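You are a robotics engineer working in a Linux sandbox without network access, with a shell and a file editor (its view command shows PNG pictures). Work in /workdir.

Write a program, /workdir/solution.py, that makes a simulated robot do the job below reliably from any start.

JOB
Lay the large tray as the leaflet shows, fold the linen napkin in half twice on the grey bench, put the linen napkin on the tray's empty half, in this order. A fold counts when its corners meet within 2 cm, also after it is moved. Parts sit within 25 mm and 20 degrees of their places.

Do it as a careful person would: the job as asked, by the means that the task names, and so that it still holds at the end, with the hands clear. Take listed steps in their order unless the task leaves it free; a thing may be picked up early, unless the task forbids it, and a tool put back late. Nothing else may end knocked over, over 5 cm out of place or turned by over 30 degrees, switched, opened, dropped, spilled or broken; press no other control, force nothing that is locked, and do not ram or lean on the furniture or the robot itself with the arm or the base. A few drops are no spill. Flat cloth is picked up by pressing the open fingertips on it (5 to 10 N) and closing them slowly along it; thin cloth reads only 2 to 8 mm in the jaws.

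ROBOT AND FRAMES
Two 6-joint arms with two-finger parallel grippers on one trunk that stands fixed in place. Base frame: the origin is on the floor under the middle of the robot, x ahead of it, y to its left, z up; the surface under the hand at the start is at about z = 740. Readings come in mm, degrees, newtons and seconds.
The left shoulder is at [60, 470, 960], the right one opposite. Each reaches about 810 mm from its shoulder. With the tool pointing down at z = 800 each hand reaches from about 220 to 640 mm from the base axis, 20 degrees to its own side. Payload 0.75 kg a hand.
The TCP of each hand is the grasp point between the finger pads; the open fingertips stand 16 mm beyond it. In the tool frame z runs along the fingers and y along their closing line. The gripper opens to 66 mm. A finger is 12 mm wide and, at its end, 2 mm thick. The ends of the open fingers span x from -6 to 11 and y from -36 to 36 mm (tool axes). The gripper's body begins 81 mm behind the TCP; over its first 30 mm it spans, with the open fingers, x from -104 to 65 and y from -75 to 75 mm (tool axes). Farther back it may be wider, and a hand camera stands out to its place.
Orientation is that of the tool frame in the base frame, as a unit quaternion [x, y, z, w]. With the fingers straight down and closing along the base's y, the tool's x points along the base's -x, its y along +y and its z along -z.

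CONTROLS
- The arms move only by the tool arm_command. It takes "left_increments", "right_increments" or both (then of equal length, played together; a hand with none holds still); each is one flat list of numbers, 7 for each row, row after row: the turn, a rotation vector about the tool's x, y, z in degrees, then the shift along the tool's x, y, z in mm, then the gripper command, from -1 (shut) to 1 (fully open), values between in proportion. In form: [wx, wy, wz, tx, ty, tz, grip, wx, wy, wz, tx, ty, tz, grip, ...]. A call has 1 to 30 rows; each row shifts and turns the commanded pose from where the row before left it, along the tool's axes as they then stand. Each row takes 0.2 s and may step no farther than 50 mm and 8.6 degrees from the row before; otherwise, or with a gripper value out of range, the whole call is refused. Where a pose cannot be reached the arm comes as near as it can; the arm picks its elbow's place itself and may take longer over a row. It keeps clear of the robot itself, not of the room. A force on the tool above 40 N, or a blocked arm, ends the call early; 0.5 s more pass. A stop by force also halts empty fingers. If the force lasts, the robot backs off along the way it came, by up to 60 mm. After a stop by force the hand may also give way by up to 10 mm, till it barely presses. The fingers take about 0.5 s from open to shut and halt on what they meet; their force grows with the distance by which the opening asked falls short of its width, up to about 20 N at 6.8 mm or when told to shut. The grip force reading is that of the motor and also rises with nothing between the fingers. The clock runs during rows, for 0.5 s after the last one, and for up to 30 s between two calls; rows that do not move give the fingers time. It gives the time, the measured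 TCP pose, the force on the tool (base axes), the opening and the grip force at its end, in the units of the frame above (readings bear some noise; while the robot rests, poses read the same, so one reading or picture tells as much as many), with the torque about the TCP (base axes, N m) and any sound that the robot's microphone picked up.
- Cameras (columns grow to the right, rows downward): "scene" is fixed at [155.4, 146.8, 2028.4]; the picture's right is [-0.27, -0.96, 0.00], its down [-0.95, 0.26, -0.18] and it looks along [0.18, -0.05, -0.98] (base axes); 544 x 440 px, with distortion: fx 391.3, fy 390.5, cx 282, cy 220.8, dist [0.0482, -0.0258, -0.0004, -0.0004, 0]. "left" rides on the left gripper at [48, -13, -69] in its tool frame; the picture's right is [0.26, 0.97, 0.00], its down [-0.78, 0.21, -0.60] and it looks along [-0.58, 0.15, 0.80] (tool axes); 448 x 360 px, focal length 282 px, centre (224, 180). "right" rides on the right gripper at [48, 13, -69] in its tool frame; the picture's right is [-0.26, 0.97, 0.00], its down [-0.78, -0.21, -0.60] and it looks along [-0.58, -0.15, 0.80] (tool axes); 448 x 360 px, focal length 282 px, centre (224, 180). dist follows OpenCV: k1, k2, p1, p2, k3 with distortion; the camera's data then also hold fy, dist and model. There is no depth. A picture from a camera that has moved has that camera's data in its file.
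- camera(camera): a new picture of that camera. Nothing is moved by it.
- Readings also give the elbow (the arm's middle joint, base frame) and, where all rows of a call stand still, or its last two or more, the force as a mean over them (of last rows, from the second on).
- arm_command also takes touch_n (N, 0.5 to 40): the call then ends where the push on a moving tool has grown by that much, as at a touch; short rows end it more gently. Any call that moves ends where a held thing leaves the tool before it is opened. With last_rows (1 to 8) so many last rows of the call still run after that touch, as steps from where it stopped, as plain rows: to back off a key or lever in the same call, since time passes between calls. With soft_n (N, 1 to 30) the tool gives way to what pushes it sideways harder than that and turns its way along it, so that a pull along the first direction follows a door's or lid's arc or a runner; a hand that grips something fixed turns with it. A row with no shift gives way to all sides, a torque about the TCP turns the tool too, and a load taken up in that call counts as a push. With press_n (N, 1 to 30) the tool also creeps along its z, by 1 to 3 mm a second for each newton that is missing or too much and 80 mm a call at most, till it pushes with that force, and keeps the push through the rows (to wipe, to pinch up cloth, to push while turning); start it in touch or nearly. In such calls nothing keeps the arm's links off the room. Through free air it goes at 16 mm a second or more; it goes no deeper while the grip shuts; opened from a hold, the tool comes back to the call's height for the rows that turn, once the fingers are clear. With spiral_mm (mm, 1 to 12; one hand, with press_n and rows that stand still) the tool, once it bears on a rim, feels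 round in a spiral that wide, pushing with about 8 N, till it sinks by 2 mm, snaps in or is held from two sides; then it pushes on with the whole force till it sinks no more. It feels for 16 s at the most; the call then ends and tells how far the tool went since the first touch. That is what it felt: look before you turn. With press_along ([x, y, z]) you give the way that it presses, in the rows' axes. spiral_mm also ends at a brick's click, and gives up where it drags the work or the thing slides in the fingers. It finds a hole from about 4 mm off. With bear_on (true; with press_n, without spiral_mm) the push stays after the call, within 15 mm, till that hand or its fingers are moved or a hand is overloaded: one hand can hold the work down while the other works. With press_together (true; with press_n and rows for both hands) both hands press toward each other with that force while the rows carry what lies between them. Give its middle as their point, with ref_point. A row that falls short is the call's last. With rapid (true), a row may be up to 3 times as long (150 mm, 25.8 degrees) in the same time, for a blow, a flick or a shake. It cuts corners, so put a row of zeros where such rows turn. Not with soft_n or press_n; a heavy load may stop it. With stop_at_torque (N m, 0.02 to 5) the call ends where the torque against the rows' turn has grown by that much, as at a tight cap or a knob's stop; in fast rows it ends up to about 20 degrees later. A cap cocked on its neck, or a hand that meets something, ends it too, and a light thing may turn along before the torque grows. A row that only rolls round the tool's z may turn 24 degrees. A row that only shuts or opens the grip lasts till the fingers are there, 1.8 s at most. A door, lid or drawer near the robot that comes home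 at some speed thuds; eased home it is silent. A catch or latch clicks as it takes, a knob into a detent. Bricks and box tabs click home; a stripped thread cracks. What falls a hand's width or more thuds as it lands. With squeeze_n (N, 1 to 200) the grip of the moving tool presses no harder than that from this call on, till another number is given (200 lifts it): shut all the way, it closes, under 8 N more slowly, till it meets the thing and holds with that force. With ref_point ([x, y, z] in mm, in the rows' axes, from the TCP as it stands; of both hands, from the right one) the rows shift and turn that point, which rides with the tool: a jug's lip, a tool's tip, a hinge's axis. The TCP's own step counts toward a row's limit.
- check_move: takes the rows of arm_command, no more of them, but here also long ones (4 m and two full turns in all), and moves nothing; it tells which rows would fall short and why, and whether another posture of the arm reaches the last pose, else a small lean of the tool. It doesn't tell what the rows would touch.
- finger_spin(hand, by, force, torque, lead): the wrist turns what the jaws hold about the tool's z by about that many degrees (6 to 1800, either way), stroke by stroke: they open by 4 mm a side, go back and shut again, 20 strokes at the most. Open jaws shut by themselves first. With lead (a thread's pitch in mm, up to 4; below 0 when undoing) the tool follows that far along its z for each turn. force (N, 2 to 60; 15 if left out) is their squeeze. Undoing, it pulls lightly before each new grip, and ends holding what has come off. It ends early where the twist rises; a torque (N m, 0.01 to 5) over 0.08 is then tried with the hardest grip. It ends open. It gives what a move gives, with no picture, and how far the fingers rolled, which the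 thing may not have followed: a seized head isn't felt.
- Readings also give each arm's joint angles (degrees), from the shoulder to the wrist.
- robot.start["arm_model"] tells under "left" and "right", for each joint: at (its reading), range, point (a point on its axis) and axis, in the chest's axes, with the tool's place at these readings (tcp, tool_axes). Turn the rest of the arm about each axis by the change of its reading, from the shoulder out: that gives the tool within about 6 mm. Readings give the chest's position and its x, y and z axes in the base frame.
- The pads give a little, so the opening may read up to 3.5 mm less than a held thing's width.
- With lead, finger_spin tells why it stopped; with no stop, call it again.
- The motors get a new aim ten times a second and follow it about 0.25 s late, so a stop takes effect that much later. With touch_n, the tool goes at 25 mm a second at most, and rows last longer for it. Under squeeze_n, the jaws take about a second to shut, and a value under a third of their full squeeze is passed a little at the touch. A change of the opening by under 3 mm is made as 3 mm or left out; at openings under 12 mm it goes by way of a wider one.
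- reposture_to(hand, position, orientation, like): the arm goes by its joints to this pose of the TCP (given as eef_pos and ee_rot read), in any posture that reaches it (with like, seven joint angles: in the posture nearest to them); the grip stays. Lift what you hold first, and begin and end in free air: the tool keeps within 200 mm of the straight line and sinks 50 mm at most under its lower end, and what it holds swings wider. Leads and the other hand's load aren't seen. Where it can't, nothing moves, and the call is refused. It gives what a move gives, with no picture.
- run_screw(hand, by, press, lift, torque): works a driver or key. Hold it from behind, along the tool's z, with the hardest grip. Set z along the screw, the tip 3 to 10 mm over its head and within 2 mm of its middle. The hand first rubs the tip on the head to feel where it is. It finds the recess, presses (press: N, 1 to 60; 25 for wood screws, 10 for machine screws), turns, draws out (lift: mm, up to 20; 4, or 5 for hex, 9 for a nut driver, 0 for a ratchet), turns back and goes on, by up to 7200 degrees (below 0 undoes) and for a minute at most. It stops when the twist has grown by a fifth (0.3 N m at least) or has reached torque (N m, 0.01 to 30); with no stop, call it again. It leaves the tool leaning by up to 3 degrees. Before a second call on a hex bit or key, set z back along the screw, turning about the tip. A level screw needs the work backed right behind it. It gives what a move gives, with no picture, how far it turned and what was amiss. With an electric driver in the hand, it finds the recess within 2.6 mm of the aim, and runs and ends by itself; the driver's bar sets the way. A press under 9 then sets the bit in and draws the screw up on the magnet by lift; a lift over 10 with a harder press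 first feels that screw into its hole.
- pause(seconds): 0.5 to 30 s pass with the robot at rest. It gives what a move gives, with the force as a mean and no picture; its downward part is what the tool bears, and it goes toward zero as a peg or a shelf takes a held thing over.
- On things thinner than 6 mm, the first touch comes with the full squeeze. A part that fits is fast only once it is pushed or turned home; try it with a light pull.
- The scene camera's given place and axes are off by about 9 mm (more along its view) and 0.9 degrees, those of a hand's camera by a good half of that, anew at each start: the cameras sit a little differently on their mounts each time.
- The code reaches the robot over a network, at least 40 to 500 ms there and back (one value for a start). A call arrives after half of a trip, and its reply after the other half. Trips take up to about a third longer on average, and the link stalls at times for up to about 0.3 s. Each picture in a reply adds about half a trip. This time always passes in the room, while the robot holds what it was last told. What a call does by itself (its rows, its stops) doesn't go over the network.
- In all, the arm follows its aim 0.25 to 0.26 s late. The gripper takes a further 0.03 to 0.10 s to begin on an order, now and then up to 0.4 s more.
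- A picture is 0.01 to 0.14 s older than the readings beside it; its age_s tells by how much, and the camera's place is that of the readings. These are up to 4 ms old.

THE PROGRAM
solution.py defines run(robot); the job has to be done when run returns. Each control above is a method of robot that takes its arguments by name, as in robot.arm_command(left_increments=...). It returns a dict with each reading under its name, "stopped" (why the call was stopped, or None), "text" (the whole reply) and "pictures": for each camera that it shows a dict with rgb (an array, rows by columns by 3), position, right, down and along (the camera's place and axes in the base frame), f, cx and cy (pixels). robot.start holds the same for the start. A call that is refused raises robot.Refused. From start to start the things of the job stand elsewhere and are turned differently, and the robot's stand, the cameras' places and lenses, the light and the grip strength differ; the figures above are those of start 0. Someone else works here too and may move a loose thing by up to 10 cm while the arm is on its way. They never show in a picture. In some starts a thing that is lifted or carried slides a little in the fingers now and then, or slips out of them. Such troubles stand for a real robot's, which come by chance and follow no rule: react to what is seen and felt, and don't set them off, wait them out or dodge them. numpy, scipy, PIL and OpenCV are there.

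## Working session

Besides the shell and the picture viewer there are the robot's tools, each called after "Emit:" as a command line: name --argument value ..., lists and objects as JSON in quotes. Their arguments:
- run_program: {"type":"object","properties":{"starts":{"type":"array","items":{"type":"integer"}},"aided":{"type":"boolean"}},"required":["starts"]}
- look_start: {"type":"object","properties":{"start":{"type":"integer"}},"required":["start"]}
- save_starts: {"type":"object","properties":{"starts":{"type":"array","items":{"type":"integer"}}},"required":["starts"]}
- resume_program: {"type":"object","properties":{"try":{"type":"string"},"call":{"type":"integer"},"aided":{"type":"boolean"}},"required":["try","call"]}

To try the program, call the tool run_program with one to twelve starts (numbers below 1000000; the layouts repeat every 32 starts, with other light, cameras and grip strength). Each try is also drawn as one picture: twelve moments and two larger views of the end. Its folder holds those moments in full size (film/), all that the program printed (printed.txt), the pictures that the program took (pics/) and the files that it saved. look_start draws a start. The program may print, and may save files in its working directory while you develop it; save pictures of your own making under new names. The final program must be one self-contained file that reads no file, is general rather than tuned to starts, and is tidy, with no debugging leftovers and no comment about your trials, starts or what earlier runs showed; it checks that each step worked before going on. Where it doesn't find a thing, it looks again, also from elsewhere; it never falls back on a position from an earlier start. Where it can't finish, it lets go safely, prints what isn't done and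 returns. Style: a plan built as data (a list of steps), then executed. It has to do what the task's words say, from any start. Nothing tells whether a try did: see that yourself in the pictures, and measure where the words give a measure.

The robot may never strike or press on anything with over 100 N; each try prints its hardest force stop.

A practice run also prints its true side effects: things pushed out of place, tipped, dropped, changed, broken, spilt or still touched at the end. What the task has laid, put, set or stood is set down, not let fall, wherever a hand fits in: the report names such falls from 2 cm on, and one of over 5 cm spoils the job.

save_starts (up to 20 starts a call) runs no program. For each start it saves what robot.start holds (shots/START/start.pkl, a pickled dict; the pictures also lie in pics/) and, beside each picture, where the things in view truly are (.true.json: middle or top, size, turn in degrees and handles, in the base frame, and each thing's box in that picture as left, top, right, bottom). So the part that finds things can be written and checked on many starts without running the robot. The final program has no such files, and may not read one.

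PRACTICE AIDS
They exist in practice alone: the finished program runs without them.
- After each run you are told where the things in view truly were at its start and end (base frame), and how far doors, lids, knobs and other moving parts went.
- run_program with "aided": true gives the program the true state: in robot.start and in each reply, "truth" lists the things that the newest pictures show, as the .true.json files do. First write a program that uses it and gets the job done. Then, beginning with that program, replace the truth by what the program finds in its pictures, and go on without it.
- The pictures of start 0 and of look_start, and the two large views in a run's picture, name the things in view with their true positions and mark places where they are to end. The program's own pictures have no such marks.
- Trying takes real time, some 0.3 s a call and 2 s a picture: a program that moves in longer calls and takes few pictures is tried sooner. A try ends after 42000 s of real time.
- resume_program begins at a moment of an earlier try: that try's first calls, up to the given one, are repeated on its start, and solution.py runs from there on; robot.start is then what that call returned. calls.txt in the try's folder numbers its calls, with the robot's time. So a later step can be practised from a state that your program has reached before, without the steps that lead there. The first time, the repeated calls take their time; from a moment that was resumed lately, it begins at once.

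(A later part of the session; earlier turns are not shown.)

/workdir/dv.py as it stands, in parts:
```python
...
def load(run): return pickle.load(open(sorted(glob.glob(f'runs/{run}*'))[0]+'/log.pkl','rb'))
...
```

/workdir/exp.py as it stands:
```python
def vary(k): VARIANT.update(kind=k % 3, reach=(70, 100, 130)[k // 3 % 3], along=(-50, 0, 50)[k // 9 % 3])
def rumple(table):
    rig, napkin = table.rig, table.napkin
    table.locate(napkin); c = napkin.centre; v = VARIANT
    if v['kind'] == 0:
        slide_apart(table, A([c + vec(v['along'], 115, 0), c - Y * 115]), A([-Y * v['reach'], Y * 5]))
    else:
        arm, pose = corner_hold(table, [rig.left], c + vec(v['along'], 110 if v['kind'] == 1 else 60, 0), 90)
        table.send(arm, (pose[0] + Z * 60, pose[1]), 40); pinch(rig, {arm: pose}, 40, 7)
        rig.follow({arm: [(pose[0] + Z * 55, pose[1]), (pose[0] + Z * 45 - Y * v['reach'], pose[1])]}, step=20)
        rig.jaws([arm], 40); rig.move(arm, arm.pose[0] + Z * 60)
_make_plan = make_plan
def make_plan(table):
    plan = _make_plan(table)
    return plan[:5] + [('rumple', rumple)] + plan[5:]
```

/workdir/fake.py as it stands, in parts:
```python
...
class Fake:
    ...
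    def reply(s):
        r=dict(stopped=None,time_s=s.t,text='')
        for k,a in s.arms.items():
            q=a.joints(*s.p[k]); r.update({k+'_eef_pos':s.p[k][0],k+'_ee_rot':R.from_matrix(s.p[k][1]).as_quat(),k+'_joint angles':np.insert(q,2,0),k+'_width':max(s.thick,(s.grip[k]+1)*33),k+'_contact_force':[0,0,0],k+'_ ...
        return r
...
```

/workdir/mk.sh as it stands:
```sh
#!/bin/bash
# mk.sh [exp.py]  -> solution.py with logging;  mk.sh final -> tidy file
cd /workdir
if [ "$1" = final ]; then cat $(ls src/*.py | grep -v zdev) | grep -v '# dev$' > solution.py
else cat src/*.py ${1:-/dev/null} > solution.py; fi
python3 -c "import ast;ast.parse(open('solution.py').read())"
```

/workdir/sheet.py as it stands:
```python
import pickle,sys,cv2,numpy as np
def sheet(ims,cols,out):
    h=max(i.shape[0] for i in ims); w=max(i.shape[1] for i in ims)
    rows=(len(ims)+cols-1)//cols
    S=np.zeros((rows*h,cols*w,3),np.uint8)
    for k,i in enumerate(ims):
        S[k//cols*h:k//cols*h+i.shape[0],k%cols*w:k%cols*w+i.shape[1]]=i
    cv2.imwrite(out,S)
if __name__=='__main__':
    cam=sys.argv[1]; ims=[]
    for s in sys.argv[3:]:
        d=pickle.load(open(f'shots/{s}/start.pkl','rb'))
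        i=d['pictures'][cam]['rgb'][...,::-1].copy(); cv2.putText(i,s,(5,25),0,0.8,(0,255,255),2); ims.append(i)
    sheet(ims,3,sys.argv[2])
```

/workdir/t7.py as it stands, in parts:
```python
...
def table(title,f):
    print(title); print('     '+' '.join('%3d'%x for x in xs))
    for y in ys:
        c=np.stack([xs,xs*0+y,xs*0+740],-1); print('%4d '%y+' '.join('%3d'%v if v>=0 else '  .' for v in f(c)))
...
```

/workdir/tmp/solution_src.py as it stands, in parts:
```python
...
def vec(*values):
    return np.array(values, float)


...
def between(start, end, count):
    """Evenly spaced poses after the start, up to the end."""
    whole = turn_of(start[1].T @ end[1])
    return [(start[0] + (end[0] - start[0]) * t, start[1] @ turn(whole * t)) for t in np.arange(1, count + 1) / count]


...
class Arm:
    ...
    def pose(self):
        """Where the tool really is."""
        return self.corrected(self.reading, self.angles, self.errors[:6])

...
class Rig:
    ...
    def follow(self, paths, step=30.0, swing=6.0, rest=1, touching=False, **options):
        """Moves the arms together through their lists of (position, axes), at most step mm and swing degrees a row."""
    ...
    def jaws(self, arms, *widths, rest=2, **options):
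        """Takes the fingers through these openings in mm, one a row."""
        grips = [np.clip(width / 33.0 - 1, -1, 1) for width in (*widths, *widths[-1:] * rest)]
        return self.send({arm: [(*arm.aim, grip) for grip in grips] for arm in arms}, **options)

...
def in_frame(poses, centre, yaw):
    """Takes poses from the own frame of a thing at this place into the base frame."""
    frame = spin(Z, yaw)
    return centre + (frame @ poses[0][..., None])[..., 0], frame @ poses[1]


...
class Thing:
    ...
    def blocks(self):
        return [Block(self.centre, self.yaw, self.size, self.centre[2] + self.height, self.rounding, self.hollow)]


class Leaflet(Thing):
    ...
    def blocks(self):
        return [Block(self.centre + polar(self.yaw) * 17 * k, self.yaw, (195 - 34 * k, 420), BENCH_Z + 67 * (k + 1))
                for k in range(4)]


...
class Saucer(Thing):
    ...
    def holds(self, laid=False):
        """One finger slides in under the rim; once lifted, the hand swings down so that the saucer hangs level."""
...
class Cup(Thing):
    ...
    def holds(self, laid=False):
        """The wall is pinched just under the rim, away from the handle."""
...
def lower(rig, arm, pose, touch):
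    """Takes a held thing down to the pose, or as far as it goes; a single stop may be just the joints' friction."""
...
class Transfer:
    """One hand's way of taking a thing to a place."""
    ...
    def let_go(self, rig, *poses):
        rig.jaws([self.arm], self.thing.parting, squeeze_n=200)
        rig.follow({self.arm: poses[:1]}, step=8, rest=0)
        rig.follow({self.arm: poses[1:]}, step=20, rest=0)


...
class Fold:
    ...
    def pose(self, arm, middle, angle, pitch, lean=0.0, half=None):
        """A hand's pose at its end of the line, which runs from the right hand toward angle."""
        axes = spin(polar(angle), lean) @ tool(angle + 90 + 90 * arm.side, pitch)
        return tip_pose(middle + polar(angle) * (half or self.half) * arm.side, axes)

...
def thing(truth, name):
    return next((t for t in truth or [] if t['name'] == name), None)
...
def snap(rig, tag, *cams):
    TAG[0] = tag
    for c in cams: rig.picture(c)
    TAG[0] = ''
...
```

View /workdir/tmp/a.png

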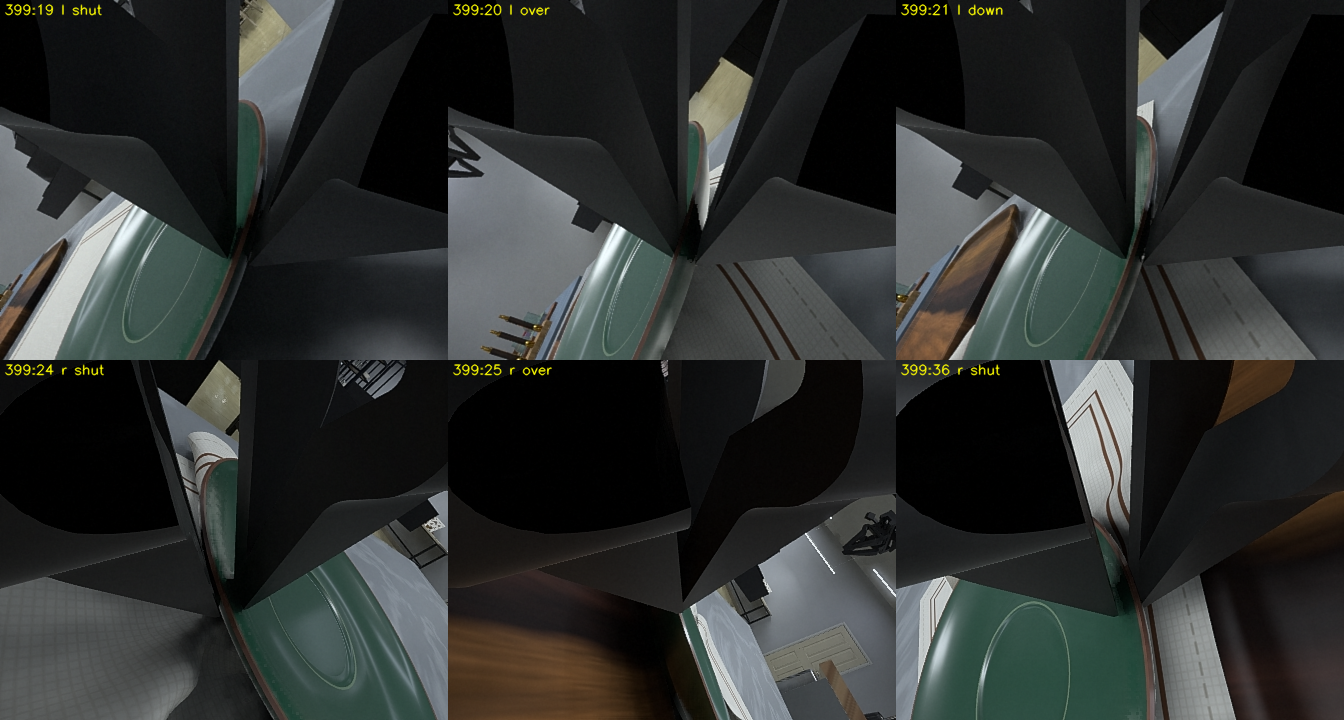

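```bash
cd /workdir && cat > t69.py <<'E'
from dv import *
r=glob.glob(f'runs/{sys.argv[1]}_start{sys.argv[2]}')[0]
L=pickle.load(open(r+'/log.pkl','rb'))
for i,l in enumerate(L[:int(sys.argv[3])]):
    t=thing(l['truth'],'linen napkin'); s=thing(l['truth'],'green saucer')
    if i>11: print(i,l['cam'],l['tag'],t and (A(t['own_corners'])[:,:2].astype(int).tolist(),t['top_z'],t['lies_open']),s and (s['centre'],s['tilt'],s['foot_top_z']))
E
python3 t69.py 059 399 28; echo; python3 t69.py 053 335 28; ls runs/059_start399/film; grep -n '' runs/059_start399/calls.txt | sed -n 40,62p | cut -c1-150
```

```text
12 scene calibrate ([[305, 185], [315, -95], [595, -85], [585, 195]], 740.0, 1.0) ([417.0, 281.0, 751.0], 0, [740.0, 761.0])
13 scene survey ([[305, 185], [315, -95], [595, -85], [585, 195]], 740.0, 1.0) ([417.0, 281.0, 751.0], 0, [740.0, 761.0])
14 right locate leaflet ([[305, 185], [315, -95], [595, -85], [585, 195]], 740.0, 1.0) ([417.0, 281.0, 751.0], 0, [740.0, 761.0])
15 right locate tray ([[305, 185], [315, -95], [595, -85], [585, 195]], 740.0, 1.0) ([417.0, 281.0, 751.0], 0, [740.0, 761.0])
16 right front ([[305, 185], [315, -95], [595, -85], [585, 195]], 740.0, 1.0) ([417.0, 281.0, 751.0], 0, [740.0, 761.0])
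17 left locate saucer ([[305, 185], [315, -95], [595, -85], [585, 195]], 740.0, 1.0) ([417.0, 281.0, 751.0], 0, [740.0, 761.0])
18 left hover saucer ([[305, 185], [315, -95], [595, -85], [585, 195]], 740.0, 1.0) ([417.0, 281.0, 751.0], 0, [740.0, 761.0])
19 left shut ([[305, 185], [315, -95], [595, -85], [585, 195]], 740.0, 1.0) ([417.0, 277.0, 753.0], 3, [737.0, 768.0])
20 left over ([[302, 38], [325, -141], [598, -110], [484, 139]], 778.0, 0.73) ([412.0, 12.0, 788.0], 0, [777.0, 800.0])
21 left down ([[294, 26], [324, -142], [598, -109], [488, 143]], 760.0, 0.75) ([413.0, 5.0, 753.0], 3, [738.0, 769.0])
22 right locate saucer ([[293, 28], [324, -142], [598, -109], [488, 143]], 760.0, 0.75) ([413.0, 6.0, 752.0], 1, [740.0, 764.0])
23 right hover saucer ([[293, 28], [324, -142], [598, -109], [488, 143]], 760.0, 0.75) ([413.0, 6.0, 752.0], 1, [740.0, 764.0])
24 right shut ([[293, 29], [324, -142], [599, -108], [487, 144]], 757.0, 0.75) ([414.0, 11.0, 754.0], 4, [737.0, 770.0])
25 right over ([[295, 31], [323, -141], [599, -105], [487, 146]], 761.0, 0.75) ([426.0, -93.0, 760.0], 13, [729.0, 790.0])
26 right locate saucer ([[295, 31], [323, -141], [599, -105], [487, 146]], 761.0, 0.75) ([426.0, -93.0, 760.0], 13, [729.0, 790.0])
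27 right locate saucer ([[295, 31], [323, -141], [599, -105], [487, 146]], 761.0, 0.75) ([426.0, -93.0, 760.0], 13, [729.0, 790.0])

12 scene calibrate ([[305, 185], [315, -95], [595, -85], [585, 195]], 740.0, 1.0) ([418.0, 281.0, 751.0], 0, [740.0, 761.0])
13 scene survey ([[305, 185], [315, -95], [595, -85], [585, 195]], 740.0, 1.0) ([418.0, 281.0, 751.0], 0, [740.0, 761.0])
14 right locate leaflet ([[305, 185], [315, -95], [595, -85], [585, 195]], 740.0, 1.0) ([418.0, 281.0, 751.0], 0, [740.0, 761.0])
15 right locate tray ([[305, 185], [315, -95], [595, -85], [585, 195]], 740.0, 1.0) ([418.0, 281.0, 751.0], 0, [740.0, 761.0])
16 right front ([[305, 185], [315, -95], [595, -85], [585, 195]], 740.0, 1.0) ([418.0, 281.0, 751.0], 0, [740.0, 761.0])
17 left locate saucer ([[305, 185], [315, -95], [595, -85], [585, 195]], 740.0, 1.0) ([418.0, 281.0, 751.0], 0, [740.0, 761.0])
18 left hover saucer ([[305, 185], [315, -95], [595, -85], [585, 195]], 740.0, 1.0) ([418.0, 281.0, 751.0], 0, [740.0, 761.0])
19 left shut ([[305, 185], [315, -95], [595, -85], [585, 195]], 740.0, 1.0) ([417.0, 277.0, 753.0], 3, [737.0, 768.0])
20 left over ([[313, 25], [326, -153], [601, -105], [529, 86]], 770.0, 0.63) ([407.0, 10.0, 788.0], 1, [776.0, 800.0])
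21 left down ([[312, 13], [327, -155], [601, -109], [532, 83]], 761.0, 0.62) ([410.0, 6.0, 754.0], 3, [738.0, 770.0])
22 right locate saucer ([[310, 14], [327, -155], [601, -109], [532, 83]], 760.0, 0.62) ([409.0, 7.0, 752.0], 1, [739.0, 765.0])
23 right hover saucer ([[310, 14], [327, -155], [601, -109], [532, 83]], 760.0, 0.62) ([409.0, 7.0, 752.0], 1, [739.0, 765.0])
24 right shut ([[309, 15], [326, -155], [601, -109], [532, 84]], 759.0, 0.62) ([410.0, 13.0, 754.0], 5, [735.0, 774.0])
25 right over ([[309, 10], [326, -154], [601, -109], [536, 78]], 763.0, 0.61) ([411.0, -37.0, 752.0], 1, [739.0, 764.0])
26 right locate saucer ([[309, 10], [326, -154], [601, -109], [536, 78]], 763.0, 0.61) ([411.0, -37.0, 752.0], 1, [739.0, 764.0])
27 right hover saucer ([[309, 10], [326, -154], [601, -109], [536, 78]], 763.0, 0.61) ([411.0, -37.0, 752.0], 1, [739.0, 764.0])
00_0s.png
01_21s.png
02_54s.png
03_82s.png
04_106s.png
05_137s.png
06_182s.png
07_233s.png
08_290s.png
09_379s.png
10_475s.png
11_518s.png
40:40 92.6 s camera
41:41 94.4 s arm_command
42:42 96.0 s arm_command
43:43 97.9 s arm_command
44:44 98.0 s camera
45:45 99.9 s arm_command
46:46 103.3 s arm_command
47:47 103.5 s camera
48:48 106.0 s arm_command
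49:49 106.2 s camera
50:50 107.7 s arm_command
51:51 109.0 s arm_command
52:52 110.3 s arm_command
53:53 117.0 s arm_command
54:54 118.1 s arm_command
55:55 123.0 s arm_command
56:56 123.2 s camera
57:57 130.1 s arm_command
58:58 132.5 s arm_command
59:59 133.8 s arm_command
60:60 134.0 s camera
61:61 135.8 s arm_command
62:62 137.3 s arm_command
```

```bash
cd /workdir && cat mkres3.py; cat expres_base.py | head -60; python3 - <<'E'
import pickle
C=pickle.load(open('runs/059_start399/calls.pkl','rb'))
for i,c in enumerate(C):
    r=c['reply']
    if 92<r['time_s']<111: print(i,r['time_s'],r['left_eef_pos'],r['left_width'],r['left_finger_force'],r['left_contact_force'],r['left_torque'],[k for k in r if 'sound' in k or 'heard' in k],r['stopped'])
print(C[30]['reply'].keys())
E
```

```text
# mkres3.py run:start -> expres.py: resume at the first look at the napkin after the dishes, and go on with the plan
from dv import *
import base64,zlib
S={}; STEPS=eval(sys.argv.pop(1))
for a in sys.argv[1:]:
    run,s,i=a.split(':'); r=f'runs/{run}_start{s}'
    L=pickle.load(open(r+'/log.pkl','rb')); N=open(r+'/notes.txt').read().split('\n')
    i=int(i)
    cam=[c for c in (l.split() for l in open(r+'/calls.txt')) if c[3]=='camera'][i]
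    P={}
    for l in L[:i+1]:
        for n in ('leaflet','tray','saucer','cup','sugar sachet','sugar holder'):
            p=true_place(l['truth'],n)
            if p: P[n]=p
    c=A(thing(L[0]['truth'],'linen napkin')['own_corners'])
    front=float(next(l for l in N if l.startswith('front ')).split()[1])-3
    S[tuple(np.round(L[i]['arms']['right']['reading'][0]).tolist())]=dict(arms=L[i]['arms'],scene=L[i]['scene_error'],P=P,napkin=(c.mean(0),wrap(heading(c[1]-c[0]),90)),front=front)
    print(r,'call',int(cam[0])-1,P,front)
open('expres.py','w').write(f'''
import base64,zlib
STATE=pickle.loads(zlib.decompress(base64.b64decode({base64.b64encode(zlib.compress(pickle.dumps(S)))!r})))
def _init(self, robot):
    self.robot=robot; p=A(robot.start['right_eef_pos']); st=self.st=STATE[min(STATE,key=lambda k:np.linalg.norm(A(k)-p))]
    self.left,self.right=Arm.__new__(Arm),Arm.__new__(Arm); self.left.__dict__.update(st['arms']['left']); self.right.__dict__.update(st['arms']['right'])
    self.arms=self.left,self.right; self.scene_error=st['scene']; self.reply=robot.start
Rig.__init__=_init
def begin(table):
    note('VARIANT',{{}}); st=table.rig.st
    for t in table.solids: t.centre,t.yaw=st['P'][t.name][:2]
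    table.sachet.standing=st['P']['sugar sachet'][2]; table.napkin.centre,table.napkin.yaw=st['napkin']; table.front=st['front']
_make_plan=make_plan
def make_plan(table): 
    plan=_make_plan(table); return [plan[k] for k in {STEPS}]
''')

import base64,zlib
STATE=pickle.loads(zlib.decompress(base64.b64decode(b'eJzNmnsglNn/xxl3qaQSbUhXJJEuVnGeUOMSi9w2FLmN2SG5Uy5bCTWUmkpsrSIlRKVSyplILrmtSnRRZqhBSMqt22/M88wsNYzd7/e7v50/nuc85zzneT7nc855f14+nkjBo5eW8bF+YRQlPBKqzirjqVuoaAGJfskqRFOY7WRBZ18vP7REcnP3R0vezl5uFIIQWdDP09WNggdv0eeRRf0I2wNIrm6+FLK0d4CXT4jaVpftvm5qXgEkf09nX1/nEApZYquvm8t2bz9/3wAXf8oRClmIdSeFLOLtit5yhGLCF0XR599GiaZYUpRM+E0EoiiEyWQhV/8QH7fhLjh3LUpsDNoqQOZfSzEzMzP+yvyxDiZ8/pRtsfoymsO/XlOEdXYJQ1Aj4xEKs5ksFODjw7STIE4W9nNxJjn7Mp9LkB79ZMLs75+rL+rnrX1dQM4Poexj3kUWcWcOkOkjCmEuYb6+aOnx5enLqL5YoyDB2dsVa0n2QXR+HSKwW7a5cVoIbw9tTwlYhLUIkzy9PP39KAQJwtRhPxCmsb0gbILbRyHIxuo7sQby0o2KnbGRbUavIy2waz70jLgjXO9H2Pdv/a6d5SFhN1/f7b7cDJGIQs0w2az480ebZ9BWTjGeMrUODtwtj76hVQAOyVcKTpX7Cnrl9M1+mPMeuNrlnqzweAVEZ/j1COdIUjV0N/1ROf0ycF7pUxq99B14mr9GRK+5ESjTcrqNoh5AaZWbh+49LwEsM5jLztmbmzdQI9DVy/cWfHOG35w57ehDfQL8CBSTSWQR5uS5enp7cHmBAPoCmaQTzF9CCOI+/HulS2VdH41mOYlLLxMBdJIMy6uO2T3LuA1ky6Uy6kq6QWTB3K0qJ5JhSYSohkhpG3gh+VXx7pxbMNxj15ze0zS4x+w2v2UiDWrZZXTleJ0DSf6SP3jwtcPh9+xjrgtnbw+SG9d1gXmCtc6v4DFDjdHzPQuEZXDjevTaXQ+9/tmKiu6DIE9XfwJzD3+qHP5VkcU9fD19tjJXtQtzZyOrZIdvTiILoRU8vHQiA3MzA/QpORwsWqmBLiUBZ0+vcfoWLZ+puP9pMFJ7YvHOT9bLqT8oNSyecnAfTw/HD62Jx0sUALnFGccnwW5g4PhC3pR0Cf4R5WJbmt8O7sc+kNSVpkJ5A/Oi0vnNMN0owWkqvhnCQtGfN2Qug1cspFdZdHM8LDg8cgoestVMyGt7gLf/OHYH7e0tmHMXjxjYKTxkxCtRJ+vNS5chWFB52d3UI5Myj1gLXJN0SiKqGNBgFyHiUCgNPspZotDX2QVIGj8Ri3dWgKOWH7UG3YvBjpM6ry3NnEAczlO1cjYd6ibmJdRktgHU7gCykK+nB4ElzQQRQhRBlDMEgtjYxrPVsWp42h3CqCPVkSCPKtPL4ln8BmypIyihlZkBVgfD2RJHUEUr5Zw1d+T2YepGUEcrpxWIW3j5YsJGWPH/rWiENWNLWdt98vzq1n4wN0HnvkTJQ2ihF2F9kUYHA6b6Zlu3T6OeP36IcffsWxDq4fMsdpABI0tsJhffHISGV/q9VvzYATKc5i1bbSmGeF0uc6x81Q6i39zvaVNtAAm06yGJ01DVIeiNo2KCT32avLs4KmW9skRtqW/XtyoGs4yLT8c+a0SfZ2QyiWDMY0sqh6IzXLkFFa7nvIUrssBmb0zZPei0XGWzo0k3zJMjHijqKwD77SrU1sQzYN4S6/wNcRXgmvcLWQciHdhsHri97Rod5r6Rz2mhJoLjgVEp0svbsG1FsBt71KhSIaiFZD30nLUZnT2qJXq9cQ3Wbo9urK14RJG1eDUJTnhEACs6j+0H8cepPjriItSDRR+YotQOd864iG8OXY76gTB2P6uy3RYGu0MQk405DsmeTtTLeeKuu2fy9t8SMx0J/Y5SmP3gpgzephu+1rn52mTwCqjRPCMSZN8Gu83MS6t1yoHxliPRacE0sNtZzfU6hQYXnBRKszl8DujinEiNOLYsEQL/3M5BYxsrEBEoeYpoiDzg24ezvq+EDLrNby1w4q1FUQ9Wea61rIXOGxOPSNcz4MuAnEFzfxqMe+HuOL+nC2hpvz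lvo1QBT3oAcb7oYmiyVPimv4IeoF+0WlInTYfyxMMh5Rc5WsQUIz8XN29ukYI96ddC5jXXx3UCrYuCDa3UMugZmLDnkboUtSLF6X36YSrUPmuZrHk5DzYG1vjODqmDWMAmMSnAcRhYQyxYIQlPtURVgwmsc7GCtdqM0Gb8RSbUHkJrqGZ8396DrS48osdu0sUKVHbh+yZkAVYAvRexV7izn2NAO+ig9KHYjSzo7+kzEpW5T9YEGJM5nS/ra9aU7QpBwimZpV8pCKpjc6MxdkX1nvvz3zJ7nwvfklrzNhi5Wqj8Suydw6jeAQF4JJiK2a7BcU8Zq8BifoIAV9z/Mg7u/ydDZW1uCTMUT7aEobj+NW40prPiibdPR0PsWOStT/N4rnGHG3lT0m81be7nRt5UPeS3Tr8JkjdRjJ+P718B32xL+n/ruPcx7D30POJb2m1YB2/+URZk+zATmD2vfzLXagqykdgrZLX9KrRaJG009Uc+5OkbhUwHvZnU3NSZ2oXX+8HaiqJAT11FxCt40X59jcdgktznTdT3jcBu8yItgjAd8uJvzI7vENzmbJxLlBV9TBT/KwiOvUOGtTpsgtBQQHJAz4njijHW1bCu+RfXZ5JZ4NTmFhuL3m4wd/aWq/s37QGBX62GpFa1g2pX3C3TdWnQ/GaLwiJzGlz+VlXz0XoabIh2bGgTTANDyY99/XQmBuJsl6B0hbG2rB46yU722NkCi2xr0eu5jqNZHJHENthoFhdBQ924LM521w6d4ajXCtDY1w/SmMfHLpq8cJzd/dhlyYoHlEDk6OABh6rwLcjvstWSYY/HJXK2t7uvbZi85+FZcK3FJSy7rxuoHfvpvR/tKNztPsXFQaADqMumJ4RvPA8Xi+r2e0o3w65d3dmFss2wc0uxrIiDHyi4HGc/TaLj70A523qFyt2k+lY8Ikp4alC9W5lqe49ezzc+l7OttzV3zYjdUAssN1kRWh4zoKt72KFgZjg0m9dKyX7XBVa6RSmvVqsAN/rLQ5/aFoPKuyuk1rQYgKlzN8wamM7cMrqpt1/nckNzIh/zDUTv4QM/88AZERHHvBp3OGyBZK0l5zDqSIEkTh7uzRKzR3Zz2qTkMXUkTuPUyz3pmvm1EBNG4kxO/YX+n961sJGdKMupb2zcUVXvj4kiUY6rdf+4IBIXcLVjhBgakW/G8FdnwdNU5WU7710HvZrCCzP0H8BtjMi+BnIPfHcpDx+6tweou5U4y8B+sC2d4X6uaBoVKsQoemyYiaQf8/so1CeDnGkpdK0qzAUqDl/efQhshXwlLlbRs+pZM0pcwt0bf+57a6/8/q4kBkfqssxo2eVezd9K4ahsBHE5s6/JJKImr4XA6kMNxoBeHT2XTUgDU4Q/BcklnAPe+aInl3zohnNFjWtmeR+HuR/nBadGtkGLnJtGkk0ZcGO4c0O/Hh3IT2pw6lhPhy/nSA1Fu+2BtYF5HVMOsJmeuI6XH1Bix2OmGqJB/cEmTA+NsHoE0z9r1tYkGg7vC4QPTUQQjVhX2qjoEY15OQfNbvRBFtzPGBpF+UQLXr1LTjrEGH4KQpC7p8+eTpiMDJ4MnEHInpDgtbXoCn8kpYIjn3VmWb7phk33Ht6uysqG9x42k4jx7fBQrMBQm2UudDvznnzuVjPIBc9uCNU2w8Zej9zZ+ckg+dRq9dcJ7PBC3DpKHJx4GX5r9fSkDXvxiJ20qVf4BRWk+1SlWtXOCWmd1Fk14RPba+FjR5v0c08YsElmOeOMBw02fsno0O3sAldaBWqPmFfAqKmmV92uFEOvm6KdR82sQYxStovnZDqUHFB2KL76J/oTmsZdEverVLrc6pqhekx78LohYSRh2/S9imVLkDvWZ0IzzApAuK45pG65CoWNsnKTNr1E/8RtZSF/MKoxeMQcneUROG/rJp9v0RGFR8KwezC1GYn8NpFYYWyuH69pHrtAomKF9ZtYi9KN8HoYl9v+E/qV8HiuHYMLRnZkTLXK+w0DBAzVCe+5T/0jdOor9q1LVogKRuiq0gINy1eN6sqi/LfssbHHH40OYBzKJ9KYz/4fgT669804+XjWVH7hBvo2MsRij7FAf5pF4Voq5Ab6L6a9sRTjmmIv8ltm8ilooqDf+a8BfcwSK3zmb+Xb26Cz4OBLeaFyGK5htblmMxGmy8bSbnzqBLHxz+3U6f3Aa/pJlaUqA0DCe8WnNtEPsG/Oka8Me37qxkvXU+86SiGTWnPWqcxJA+Iv1Py77C/DHE1y04CaB89EO2bHd6Bv9eGwY5x1CTxvvCqyenned1HuL4F+5wgdVwtGvRXphK6W38cPcmhXQ/GlFCHyjGT4ZfepTeGd3SBxlb2L+6kcEE6pkpNWagebdfTJiF42KNsk8POALQ1e/Dz/wHoiDc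rEPz9rNvMMCLCqabdZOEHQx1zCMjd9HTLq/MoeNdsPS2FVaqOB78S3oC/KNenOrh0X9DtHgn4PjOqwyJeP4seS+zzz7uzu64NlknD+QYjRtCc4lVBn5HBDUOCSnvHjHubtINob17vBaVBwXZTrABP0B068nFKw9ASQOZOjeaa2HbRREwdShc8DhtTy1EG3Znh+g/TRvcRmOL12QU/icUvY8WpoYHvD38q+s613PRditqYUj6Qe3Ti4XlqZWtR1Yq+S/fjBD7N+T9bqBy0GtaCuQOS+yx8MeGpx/73DYTRYRN4hR2OCvmDMMRuKdgWgnJ6+qHpdMZCsu0GboucAIkrFdzn+wAT9ctOrrlxz8MSWYca3xDEPraNi+asxYzk2HLZAslPyIwWS2MMBdK1fxPpIHND/wKlfVf77+yR2Yp44yKnff2BP3RA7/0H8zKlvL85qCeGAPj9ubND/BwWRKMrVjhFiGOe8s3RbYx0QytzRuE/8MXxgnruipYoGBrJ2SW5Rr4Gf/+g3VCD2wnlFetHU+vfwfMQnjU7aZGrAzsbXx34fBF8stBAt8z5QdW612kHlSpBQn+2XlssAtw1tNiwxgKz1SJzK3RsjpJBqViy6uO3PnIdcxA9fCju/y3nw8+XuapZhoKAvjWOB/iyuDx+xENC+wZiI6KGiUjghDdwbLnbJUT4RrL2d/CKqsxvapRgcC5mVC326OvLiNjOgfJrCyyCxi9D4/YE3+KwWYFg283xcYQs0TF/5vulKClgzLzelxpbBptGFvPzABn1U/4zROXXCdE/ChDMENG+Dgb4qbphG+FmSmERcyrpag12p8XKOssNwIl8a/XfGiVlUFugPoYpHXMmr94lLOTsUdIORmLqFCSTtH5HEsq4ddjxAH3OtrZnrqYj6Q2Abv9H19MZu2KPvFBnmnA8fb7Nv/wHfBrevhd6eepdhrAT0WhlGBzr6d+UiT9LhxXWqaqKXc8GQacYBEuf/IkR93EhxMOBluIFHRyJD0RBpmtbQtbVRBZk7ZCDhZzMhrfuStuhRU3Qt/OnQAxKhmgHPz9Oecc2XBmPe3TLja+8CbreOf5HfWgFD3onJTe4phgW6yTEz7JyA6cOlX2fNoUOh4K3khgu8QR9bErOT9pif9p5OXd7XkrWwtRukHijUft2oiijdnc6MBE8BzebtlTV8dUDpc9+V97YPRoF+LJrbR6xDsMKfoH8Jz0q9c0Af+T63b0nFCuPQvMF3TSvYBUnmHxLy+ZYjQd+66KCDUt9/A/QfdJgozFIIRrJUe1bUyjihG4UH6N/Asaa+rXo2rpv5d7/q8cvFK2avH9V1GPR3pmDmanM8ks8qjAf693D/M9BHH2aGacF4Gf0ur0ER47FAv6H8+WFlrt/SnB2M91XkmtG/eqS+UXHHREH/D9y/BfQxS6aee+xnP6MfbGlXoT9JpQL+GkWDOpVquExrYXzNrsnUzsayVnGkH9LFNHYwdD+D8MrNsf5h4khOadbhIK0pCCPiHFA4WAcIkxfmpZRngrjAgKprwvWwX+jcCx+5Ot4ZfdQO9azdNzRS5r7g9VHN3wN99B0o7WjsxLzrhJJr6/hBDu1qGLSwOEswtBi+8EnXIER0gxU7VFRwLdfAry9nn4S7GUBm4xOB4p/vgXwz1fy4SjoUVt9l2vqJDt8SJxn7rU+CUnlDmYxBxsRAH3MJOrkAA2x9LKP1Mxb4sK9sTuiigU7V/tuMPlfQF0fTGeODPuYuNK/1CqDvaYYKLOLnndHHuivU7xPqJ4QiRq6N1z0WOSM+YZ+OXhSdkLff6YWvlissgYkyJe/MI7uBser+hUJW50DT2kjh575t4Aru9ZdCoRJwib4k+VoWDf5EWmoa+TsNhk0//muLbC40p009+ayn7W+BPmY9LuFXjXv38Mj5ULGCThdl6quqy72x7uMHP8x6qbhpF5Jta0FVAUlVtpIB530+X3QgkgbVU4w9vd52AdciYJ+hXwHmON5Z8JN/MXhxQdN3F7IRiO4YvOinSIezLrzJbErnCvplw4y/SoB5KB8VyyvGjOXYcL4RyNEZ/Uc4NqCfz4kz2McB/UZOfXXJHblKdgaE+JxTLxSHS4rhgH4zp/5++B17zgeGxNZxQP8fFETimzFBH7PCakX8tUfZT8Aiz054iJILtj7vjbeSrYZ3FJxSQnbTYMStDa9mBDPFUPFm4IDiW3jcdVXEx5ovQOvKqST+119AhlVxb8bcmUi7rdHlX/c2wWLSLJxhGBUkJzSul9vwAUXy3jEBd+S+/4vfFxKHUND/yGshsMTit51YWlwbdVT+hHblbH5aQeyBXKB77fCeyPvdsCwz4rXK7euQcjdesCm5DRYeapASJRVAgmjuTuVmGogRKXU5OJ0OtfbIvBYMOQM+Vb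dLJVzg0KiYAA8/oF8XYvARiX03VmmKmb4e0z8s40/ahIK+pMAwjYhi+2Ia62oyBvpSXN84wjn58sMSV8jxNPomDPRlefX2fHkHXKSHIuppBJ++lcuQhUtWeUqdGh/0Mdd6Bf54sFokG8xDvn66n94NdUmTgtdtuwPv0xz2HjzTDs+q5b1bqwXhlW2ip340bQaL5uxJykprhtIS+UVqs64Cr7sZBh8OcTL6iwVGioMSL8Mvt3Tk/5aMR5YOzjRufKiC+M6Rb4g2mJDW8YmKxpb/UgullfpMN1UwYH3hAjf/cBp811Uwo6izC3zVfEh+blQBdx1LqtmVUwzzImYelDTRAQP3e3etnk+HYjkatvFneYM+tiSGNPEm4XgFxPea4Ms361+Asn1p2rkrNakk2UyFhQuuQQd1KilhJh1mSMG0BkvaSNDfSWB5A49s2vBtRt/OdpjzDf/hjP5qcR2f1Mf/DdC/9Ur0qkFdKPK6Lps/+bwjumF4gP5JAdbU79+ttT6HuhNx0ZQKkShfN6prQECA2v8BzivYSA==')))
def _init(self, robot):
    self.robot=robot; p=A(robot.start['right_eef_pos']); st=self.st=STATE[min(STATE,key=lambda k:np.linalg.norm(A(k)-p))]
    self.left,self.right=Arm.__new__(Arm),Arm.__new__(Arm); self.left.__dict__.update(st['arms']['left']); self.right.__dict__.update(st['arms']['right'])
    self.arms=self.left,self.right; self.scene_error=st['scene']; self.reply=robot.start
Rig.__init__=_init
def begin(table): note('VARIANT',{})
def RESUMED(fold, share): return share==1
def goon(table,f):
    rig=table.rig; p=rig.st['plan']; f.angle,f.end,f.end_angle,f.half=p[3],A(p[4:7]),p[7],p[-1]; f.ahead=polar(f.end_angle-90); f.top=f.end-f.ahead*p[-2]+Z*(f.drop+14)
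    f.hands={rig.left:A(p[8:11]),rig.right:A(p[11:14])}; table.napkin.folds=1
    poses={a:tip_pose(rig.st['tips'][a.name],f.pose(a,f.end,f.angle,f.hands[a][0])[1]) for a in rig.arms}
    for a in rig.arms: a.push=0.
    f.take(rig,poses) and f.run_through(rig,table.napkin); table.locate(table.napkin)
_make_plan=make_plan
def make_plan(table):
    plan=_make_plan(table)
    return [('fold the napkin in half again',goon,plan[6][2])]
19 92.5 [415.8, 399.4, 816.5] 30.0 0.2 [-1.2, -0.4, -4.8] [-0.21, 0.11, -0.05] [] None
20 94.4 [411.7, 364.2, 764.8] 30.0 0.1 [-4.6, 0.7, 3.8] [-0.19, 0.15, -0.17] [] None
21 96.0 [414.1, 349.2, 761.1] 30.0 0.0 [2.0, 1.4, 2.0] [-0.16, 0.08, -0.16] [] None
22 97.9 [413.9, 349.1, 760.9] 6.0 28.1 [-1.4, 2.3, 2.9] [-0.19, -0.07, 0.04] [] None
23 99.9 [413.5, 350.2, 798.0] 5.0 28.2 [-6.9, -1.2, 3.3] [0.4, -0.09, 0.04] [] None
24 103.3 [407.6, 92.1, 793.1] 5.0 28.1 [-4.8, 4.9, 1.9] [0.02, 0.05, -0.21] [] None
25 106.0 [410.8, 84.5, 765.5] 4.8 28.1 [-6.0, 4.7, 3.8] [-0.32, 0.18, -0.09] [] None
26 107.7 [410.9, 84.3, 764.8] 23.8 0.1 [-3.9, 3.3, 4.0] [-0.06, 0.05, -0.17] [] None
27 109.0 [406.5, 104.8, 767.6] 23.8 0.0 [6.1, -4.9, -6.9] [0.13, -0.12, 0.21] [] None
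28 110.3 [407.4, 136.9, 812.5] 23.8 0.0 [7.9, -4.0, -6.1] [0.07, -0.12, 0.19] [] None
dict_keys(['stopped', 'time_s', 'left_eef_pos', 'left_ee_rot', 'left_contact_force', 'left_mean force', 'left_torque', 'left_width', 'left_finger_force', 'left_joint angles', 'left_elbow', 'right_eef_pos', 'right_ee_rot', 'right_contact_force', 'right_mean force', 'right_torque', 'right_width', 'right_finger_force', 'right_joint angles', 'right_elbow', "right joints allow a turn about the tool's z of", 'chest position', 'chest axes'])
```

```bash
cd /workdir && python3 mkres3.py '[2]' 059:399:19 053:335:19 | cut -c1-60 && cat >> expres.py <<'E'
def probe(table):
    rig=table.rig; arm=rig.left; s=table.saucer; s.centre=vec(414.4,281.9,740); s.yaw=0.
    t=Transfer(arm,s,vec(410,20,740),vec(0),table.blocks(s)); print(t.taking[2][0],arm.pose[0])
    def log(k):
        snap(rig,'probe','scene'); n=thing(rig.truth,'linen napkin'); c=thing(rig.truth,'green saucer')
        print(k,rig.reply['time_s'],arm.pose[0].round(),arm.width,n and (A(n['own_corners'])[[0,3]].astype(int).tolist(),n['top_z']),c and (c['centre'],c['tilt'],c['foot_top_z']))
    log('shut')
    for p in between(arm.pose,t.taking[3],4): rig.follow({arm:[p]},step=9,swing=3,rest=0); log('lift')
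    for k in range(1,13,2): rig.follow({arm:t.way[k:k+2]},step=22,swing=5,rest=0); log('way')
    lower(rig,arm,t.putting[2],24); log('down'); t.let_go(rig,t.putting[1],t.putting[0])
def make_plan(table): return [('probe',probe)]
E
./mk.sh expres.py
```

```text
runs/059_start399 call 43 {'tray': (array([ 440., -315.,  74
runs/053_start335 call 43 {'tray': (array([ 440., -315.,  74
```

Emit:
resume_program --try "059_start399" --call 44 --aided true

```text
start 399: the program ran to its end; ended at 130 s after 31 calls; force stops 0; side effects: none; picture: runs/060_start399/film.png
truly, at the start (base frame, mm): green saucer middle [417.0, 281.0, 751.0], turned 174.0 degrees; green cup middle [701.0, 188.0, 771.0], turned 86.0 degrees; sugar sachet middle [622.0, -116.0, 781.0], turned -87.0 degrees; linen napkin middle [450.0, 50.0, 740.0], its own corners [[305.0, 185.0, 740.0], [315.0, -95.0, 740.0], [595.0, -85.0, 740.0], [585.0, 195.0, 740.0]], 100% lying open; grey bench top [610.0, -50.0, 740.0], turned -90.0 degrees; tray's empty half top [440.0, -232.0, 748.0], turned -90.0 degrees; large wooden tray middle [440.0, -315.0, 748.0], turned -90.0 degrees; sugar holder middle [622.0, -116.0, 752.0], turned -87.0 degrees; leaflet middle [793.0, -252.0, 873.0], turned -96.0 degrees
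truly, at the end (base frame, mm): green saucer middle [432.0, 254.0, 751.0], turned -173.0 degrees; green cup middle [701.0, 188.0, 771.0], turned 86.0 degrees; sugar sachet middle [622.0, -116.0, 781.0], turned -87.0 degrees; linen napkin middle [450.0, 50.0, 740.0], its own corners [[305.0, 185.0, 740.0], [315.0, -95.0, 740.0], [595.0, -85.0, 740.0], [585.0, 195.0, 740.0]], 100% lying open; grey bench top [610.0, -50.0, 740.0], turned -90.0 degrees; tray's empty half top [440.0, -232.0, 748.0], turned -90.0 degrees; large wooden tray middle [440.0, -315.0, 748.0], turned -90.0 degrees
[431.6 346.2 767. ] [414.9 349.  766.4]
shut 98.0 [415. 349. 766.] 6.0 ([[305, 185, 740], [585, 195, 740]], 740.0) ([417.0, 277.0, 753.0], 3, [737.0, 768.0])
lift 102.2 [422. 345. 782.] 9.0 ([[305, 185, 740], [585, 195, 740]], 740.0) ([433.0, 274.0, 768.0], 25, [725.0, 811.0])
lift 104.0 [422. 344. 785.] 9.0 ([[305, 185, 740], [585, 195, 740]], 740.0) ([434.0, 273.0, 770.0], 27, [724.0, 816.0])
lift 105.2 [422. 344. 785.] 9.0 ([[305, 185, 740], [585, 195, 740]], 740.0) ([435.0, 273.0, 771.0], 28, [724.0, 817.0])
lift 106.5 [422. 344. 785.] 9.2 ([[305, 185, 740], [585, 195, 740]], 740.0) ([435.0, 273.0, 771.0], 28, [725.0, 817.0])
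way 107.7 [422. 344. 784.] 9.5 ([[305, 185, 740], [585, 195, 740]], 740.0) ([434.0, 273.0, 771.0], 28, [725.0, 816.0])
way 108.9 [422. 344. 784.] 9.5 ([[305, 185, 740], [585, 195, 740]], 740.0) ([434.0, 273.0, 770.0], 27, [725.0, 815.0])
way 110.1 [422. 344. 783.] 9.8 ([[305, 185, 740], [585, 195, 740]], 740.0) ([435.0, 273.0, 771.0], 28, [725.0, 816.0])
way 111.3 [421. 344. 783.] 10.0 ([[305, 185, 740], [585, 195, 740]], 740.0) ([435.0, 273.0, 770.0], 27, [724.0, 816.0])
way 112.5 [421. 344. 781.] 10.2 ([[305, 185, 740], [585, 195, 740]], 740.0) ([434.0, 273.0, 770.0], 27, [723.0, 816.0])
way 113.7 [421. 344. 780.] 10.8 ([[305, 185, 740], [585, 195, 740]], 740.0) ([434.0, 273.0, 770.0], 27, [722.0, 817.0])
down 116.0 [421. 342. 778.] 11.0 ([[305, 185, 740], [585, 195, 740]], 740.0) ([435.0, 272.0, 769.0], 27, [721.0, 818.0])
```

```bash
cd /workdir && grep -v '^pic' runs/060_start399/notes.txt | cut -c1-220; python3 - <<'E'
import pickle
C=pickle.load(open('runs/060_start399/calls.pkl','rb'))
for i,c in enumerate(C):
    r=c['reply']
    print(i,r['time_s'],r['left_eef_pos'],r['left_ee_rot'],r['left_width'],r['left_finger_force'],r['left_contact_force'],r['left_joint angles'],[k for k in r if 'reach' in k or 'heard' in k],r['stopped'])
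E
```

```text
VARIANT {}
passing 16.9 10.79 0.0 0.0
STOP 104.0 left hand out of reach, approached as far as the arm can [('left', [422.0, 344.0, 785.0], [-8.0, 0.0, 8.0])]
STOP 105.2 left hand out of reach, approached as far as the arm can [('left', [422.0, 344.0, 785.0], [-8.0, -2.0, 9.0])]
STOP 106.5 left hand out of reach, approached as far as the arm can [('left', [422.0, 344.0, 785.0], [-5.0, 0.0, 11.0])]
STOP 107.7 left hand out of reach, approached as far as the arm can [('left', [422.0, 344.0, 784.0], [-2.0, -1.0, 11.0])]
STOP 108.9 left hand out of reach, approached as far as the arm can [('left', [422.0, 344.0, 784.0], [-3.0, 0.0, 12.0])]
STOP 110.1 left hand out of reach, approached as far as the arm can [('left', [422.0, 344.0, 783.0], [-2.0, 1.0, 11.0])]
STOP 111.3 left hand out of reach, approached as far as the arm can [('left', [421.0, 344.0, 783.0], [-1.0, 1.0, 12.0])]
STOP 112.5 left hand out of reach, approached as far as the arm can [('left', [421.0, 344.0, 781.0], [-3.0, 2.0, 11.0])]
STOP 113.7 left hand out of reach, approached as far as the arm can [('left', [421.0, 344.0, 780.0], [-4.0, 2.0, 13.0])]
touch [ -6.5 258.3  12. ] [-1.5  3.5 13.3] 1 None
touch [ -6.7 257.9  11.5] [-1.2  4.1 13. ] 2 None
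STOP 118.2 left hand out of reach, approached as far as the arm can [('left', [421.0, 342.0, 779.0], [0.0, 1.0, 1.0])]
STOP 119.3 left hand out of reach, approached as far as the arm can [('left', [419.0, 331.0, 769.0], [3.0, 2.0, 2.0])]
STOP 120.2 left hand out of reach, approached as far as the arm can [('left', [420.0, 330.0, 769.0], [2.0, 2.0, 2.0])]
RESULT probe 120.2 
STOP 121.1 left hand out of reach, approached as far as the arm can [('left', [414.0, 329.0, 768.0], [6.0, 0.0, -7.0])]
0 102.2 [421.6, 345.4, 776.7] [0.88, 0.263, -0.169, 0.357] 9.0 28.1 [-8.2, -1.7, 9.9] [-2.8, 35.9, 0.0, 112.0, 55.5, 59.6, 169.1] [] None
1 104.0 [422.2, 343.9, 779.6] [0.874, 0.281, -0.182, 0.353] 9.0 28.2 [-8.4, 0.0, 8.0] [-2.6, 35.9, 0.0, 111.3, 55.0, 60.5, 172.5] ['left hand out of reach, approached as far as the arm can'] None
2 105.2 [422.4, 343.6, 779.9] [0.871, 0.285, -0.186, 0.354] 9.0 28.1 [-7.9, -2.4, 8.9] [-2.6, 36.0, 0.0, 111.2, 55.0, 60.8, 173.2] ['left hand out of reach, approached as far as the arm can'] None
3 106.5 [422.4, 343.7, 779.5] [0.87, 0.286, -0.187, 0.354] 9.2 28.2 [-5.4, 0.3, 11.4] [-2.7, 36.1, 0.0, 111.1, 55.2, 60.9, 173.2] ['left hand out of reach, approached as far as the arm can'] None
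4 107.7 [422.2, 343.7, 778.8] [0.869, 0.288, -0.189, 0.355] 9.5 27.7 [-2.2, -0.7, 10.8] [-2.8, 36.3, 0.0, 111.1, 55.4, 61.0, 173.2] ['left hand out of reach, approached as far as the arm can'] None
5 108.9 [422.0, 344.0, 778.1] [0.867, 0.291, -0.189, 0.357] 9.5 28.0 [-3.1, 0.4, 11.7] [-2.9, 36.4, 0.0, 111.2, 55.6, 61.0, 173.2] ['left hand out of reach, approached as far as the arm can'] None
6 110.1 [421.6, 343.6, 777.7] [0.864, 0.296, -0.191, 0.36] 9.8 27.9 [-1.6, 0.7, 11.2] [-3.0, 36.5, 0.0, 111.4, 56.3, 61.0, 173.1] ['left hand out of reach, approached as far as the arm can'] None
7 111.3 [421.3, 343.6, 777.1] [0.863, 0.299, -0.191, 0.361] 10.0 28.1 [-1.1, 1.2, 11.8] [-3.1, 36.6, 0.0, 111.6, 56.5, 60.8, 173.1] ['left hand out of reach, approached as far as the arm can'] None
8 112.5 [420.9, 343.9, 775.5] [0.861, 0.301, -0.192, 0.362] 10.2 28.0 [-2.9, 1.8, 11.4] [-3.2, 36.9, 0.0, 111.7, 56.9, 60.9, 172.9] ['left hand out of reach, approached as far as the arm can'] None
9 113.7 [420.7, 343.6, 774.4] [0.86, 0.303, -0.194, 0.363] 10.8 27.6 [-4.1, 2.3, 12.7] [-3.3, 37.1, 0.0, 111.7, 57.1, 60.9, 172.9] ['left hand out of reach, approached as far as the arm can'] None
10 115.0 [420.4, 342.6, 773.4] [0.856, 0.31, -0.195, 0.366] 11.0 27.9 [-1.5, 3.5, 13.3] [-3.3, 37.3, 0.0, 111.9, 57.9, 60.8, 172.9] ['left hand out of reach, approached as far as the arm can'] None
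11 116.0 [420.1, 342.2, 772.9] [0.854, 0.314, -0.195, 0.367] 11.0 28.2 [-1.2, 4.1, 13.0] [-3.3, 37.4, 0.0, 112.2, 58.4, 60.6, 172.9] ['left hand out of reach, approached as far as the arm can'] None
12 118.2 [420.2, 342.2, 773.6] [0.856, 0.306, -0.191, 0.371] 24.5 0.6 [1.4, 1.4, 0.0] [-3.4, 37.3, 0.0, 112.3, 58.6, 60.7, 171.6] ['left hand out of reach, approached as far as the arm can'] None
13 119.3 [418.0, 330.9, 763.3] [0.843, 0.346, -0.199, 0.36] 24.5 0.6 [2.7, 2.2, 1.6] [-1.5, 38.2, 0.0, 113.3, 61.3, 57.9, 175.0] ['left hand out of reach, approached as far as the arm can'] None
14 120.2 [418.9, 329.8, 763.6] [0.839, 0.352, -0.199, 0.364] 24.5 0.0 [2.3, 1.9, 1.6] [-1.5, 38.2, 0.0, 113.5, 62.1, 57.8, 175.0] ['left hand out of reach, approached as far as the arm can'] None
15 121.1 [413.6, 328.7, 762.1] [0.838, 0.353, -0.205, 0.362] 24.2 0.0 [6.0, 0.1, -6.8] [-1.3, 38.2, 0.0, 114.3, 62.2, 57.8, 175.0] ['left hand out of reach, approached as far as the arm can'] None
16 130.1 [201.4, 471.1, 1063.2] [0.019, 1.0, 0.008, 0.008] 24.2 0.0 [4.4, 1.4, 3.8] [0.8, -42.5, 0.0, 124.6, -0.9, 97.1, -1.6] [] None
```

```bash
cd /workdir && python3 mkres3.py '[2]' 059:399:19 053:335:19 >/dev/null && cat >> expres.py <<'E'
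def probe(table):
    rig=table.rig; arm=rig.left; s=table.saucer; s.centre=vec(414.4,281.9,740); s.yaw=0.
    P,Ax=in_frame(s.holds()[0],s.centre,0.); k=np.argmin(np.linalg.norm(P[:,2]-arm.pose[0],axis=1)+100*np.linalg.norm(Ax[:,2]-arm.pose[1],axis=(1,2)))
    taking=list(zip(P[k],Ax[k])); print(taking[2][0],arm.pose[0]); shift=vec(410,20,740)-s.centre
    def log(k):
        snap(rig,'probe','scene'); n=thing(rig.truth,'linen napkin'); c=thing(rig.truth,'green saucer')
        print(k,rig.reply['time_s'],arm.pose[0].round(),arm.width,n and (A(n['own_corners'])[[0,3]].astype(int).tolist(),n['top_z']),c and (c['centre'],c['tilt'],c['foot_top_z']))
    log('shut')
    rig.follow({arm:[taking[3]]},step=9,swing=3,rest=0); log('lift')
    for t in np.arange(1,7)/6: rig.follow({arm:[(taking[3][0]+shift*t,taking[3][1])]},step=22,swing=5,rest=0); log('way')
    lower(rig,arm,(taking[2][0]+shift,taking[2][1]),24); log('down'); rig.jaws([arm],24); rig.follow({arm:[(p+shift,a) for p,a in taking[1::-1]]},step=8)
def make_plan(table): return [('probe',probe)]
E
./mk.sh expres.py
```

```text
(no output)
```

Emit:
resume_program --try "059_start399" --call 44 --aided true

```text
start 399: the program ran to its end; ended at 128 s after 23 calls; force stops 0; side effects: none; picture: runs/061_start399/film.png
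truly, at the start (base frame, mm): green saucer middle [417.0, 281.0, 751.0], turned 174.0 degrees; green cup middle [701.0, 188.0, 771.0], turned 86.0 degrees; sugar sachet middle [622.0, -116.0, 781.0], turned -87.0 degrees; linen napkin middle [450.0, 50.0, 740.0], its own corners [[305.0, 185.0, 740.0], [315.0, -95.0, 740.0], [595.0, -85.0, 740.0], [585.0, 195.0, 740.0]], 100% lying open; grey bench top [610.0, -50.0, 740.0], turned -90.0 degrees; tray's empty half top [440.0, -232.0, 748.0], turned -90.0 degrees; large wooden tray middle [440.0, -315.0, 748.0], turned -90.0 degrees; sugar holder middle [622.0, -116.0, 752.0], turned -87.0 degrees; leaflet middle [793.0, -252.0, 873.0], turned -96.0 degrees
truly, at the end (base frame, mm): green saucer middle [412.0, 18.0, 751.0], turned 174.0 degrees; green cup middle [701.0, 188.0, 771.0], turned 86.0 degrees; sugar sachet middle [622.0, -116.0, 781.0], turned -87.0 degrees; linen napkin middle [446.0, 52.0, 740.0], its own corners [[291.0, 172.0, 740.0], [326.0, -105.0, 740.0], [603.0, -69.0, 740.0], [567.0, 208.0, 740.0]], 100% lying open; grey bench top [610.0, -50.0, 740.0], turned -90.0 degrees; tray's empty half top [440.0, -232.0, 748.0], turned -90.0 degrees; large wooden tray middle [440.0, -315.0, 748.0], turned -90.0 degrees
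[414.4 348.5 767. ] [414.9 349.  766.4]
shut 98.0 [415. 349. 766.] 6.0 ([[305, 185, 740], [585, 195, 740]], 740.0) ([417.0, 277.0, 753.0], 3, [737.0, 768.0])
lift 100.1 [415. 351. 805.] 5.0 ([[305, 185, 740], [585, 195, 740]], 740.0) ([418.0, 277.0, 797.0], 0, [786.0, 808.0])
way 101.7 [412. 308. 803.] 5.0 ([[305, 185, 740], [585, 195, 740]], 740.0) ([415.0, 233.0, 795.0], 0, [784.0, 806.0])
way 103.3 [410. 265. 802.] 5.0 ([[305, 185, 740], [585, 195, 740]], 740.0) ([414.0, 191.0, 793.0], 1, [782.0, 805.0])
way 104.9 [413. 222. 805.] 13.0 ([[304, 180, 740], [583, 194, 740]], 740.0) ([414.0, 141.0, 800.0], 7, [780.0, 821.0])
way 106.5 [412. 179. 802.] 4.8 ([[304, 180, 740], [583, 194, 740]], 740.0) ([412.0, 98.0, 790.0], 0, [779.0, 802.0])
way 108.1 [411. 136. 800.] 4.8 ([[304, 180, 740], [583, 194, 740]], 740.0) ([411.0, 54.0, 788.0], 0, [777.0, 800.0])
way 109.7 [410.  93. 799.] 4.8 ([[304, 180, 740], [583, 194, 740]], 740.0) ([410.0, 11.0, 787.0], 1, [775.0, 799.0])
down 112.6 [415.  89. 766.] 5.0 ([[300, 171, 740], [579, 191, 740]], 740.0) ([413.0, 9.0, 752.0], 1, [740.0, 763.0])
```

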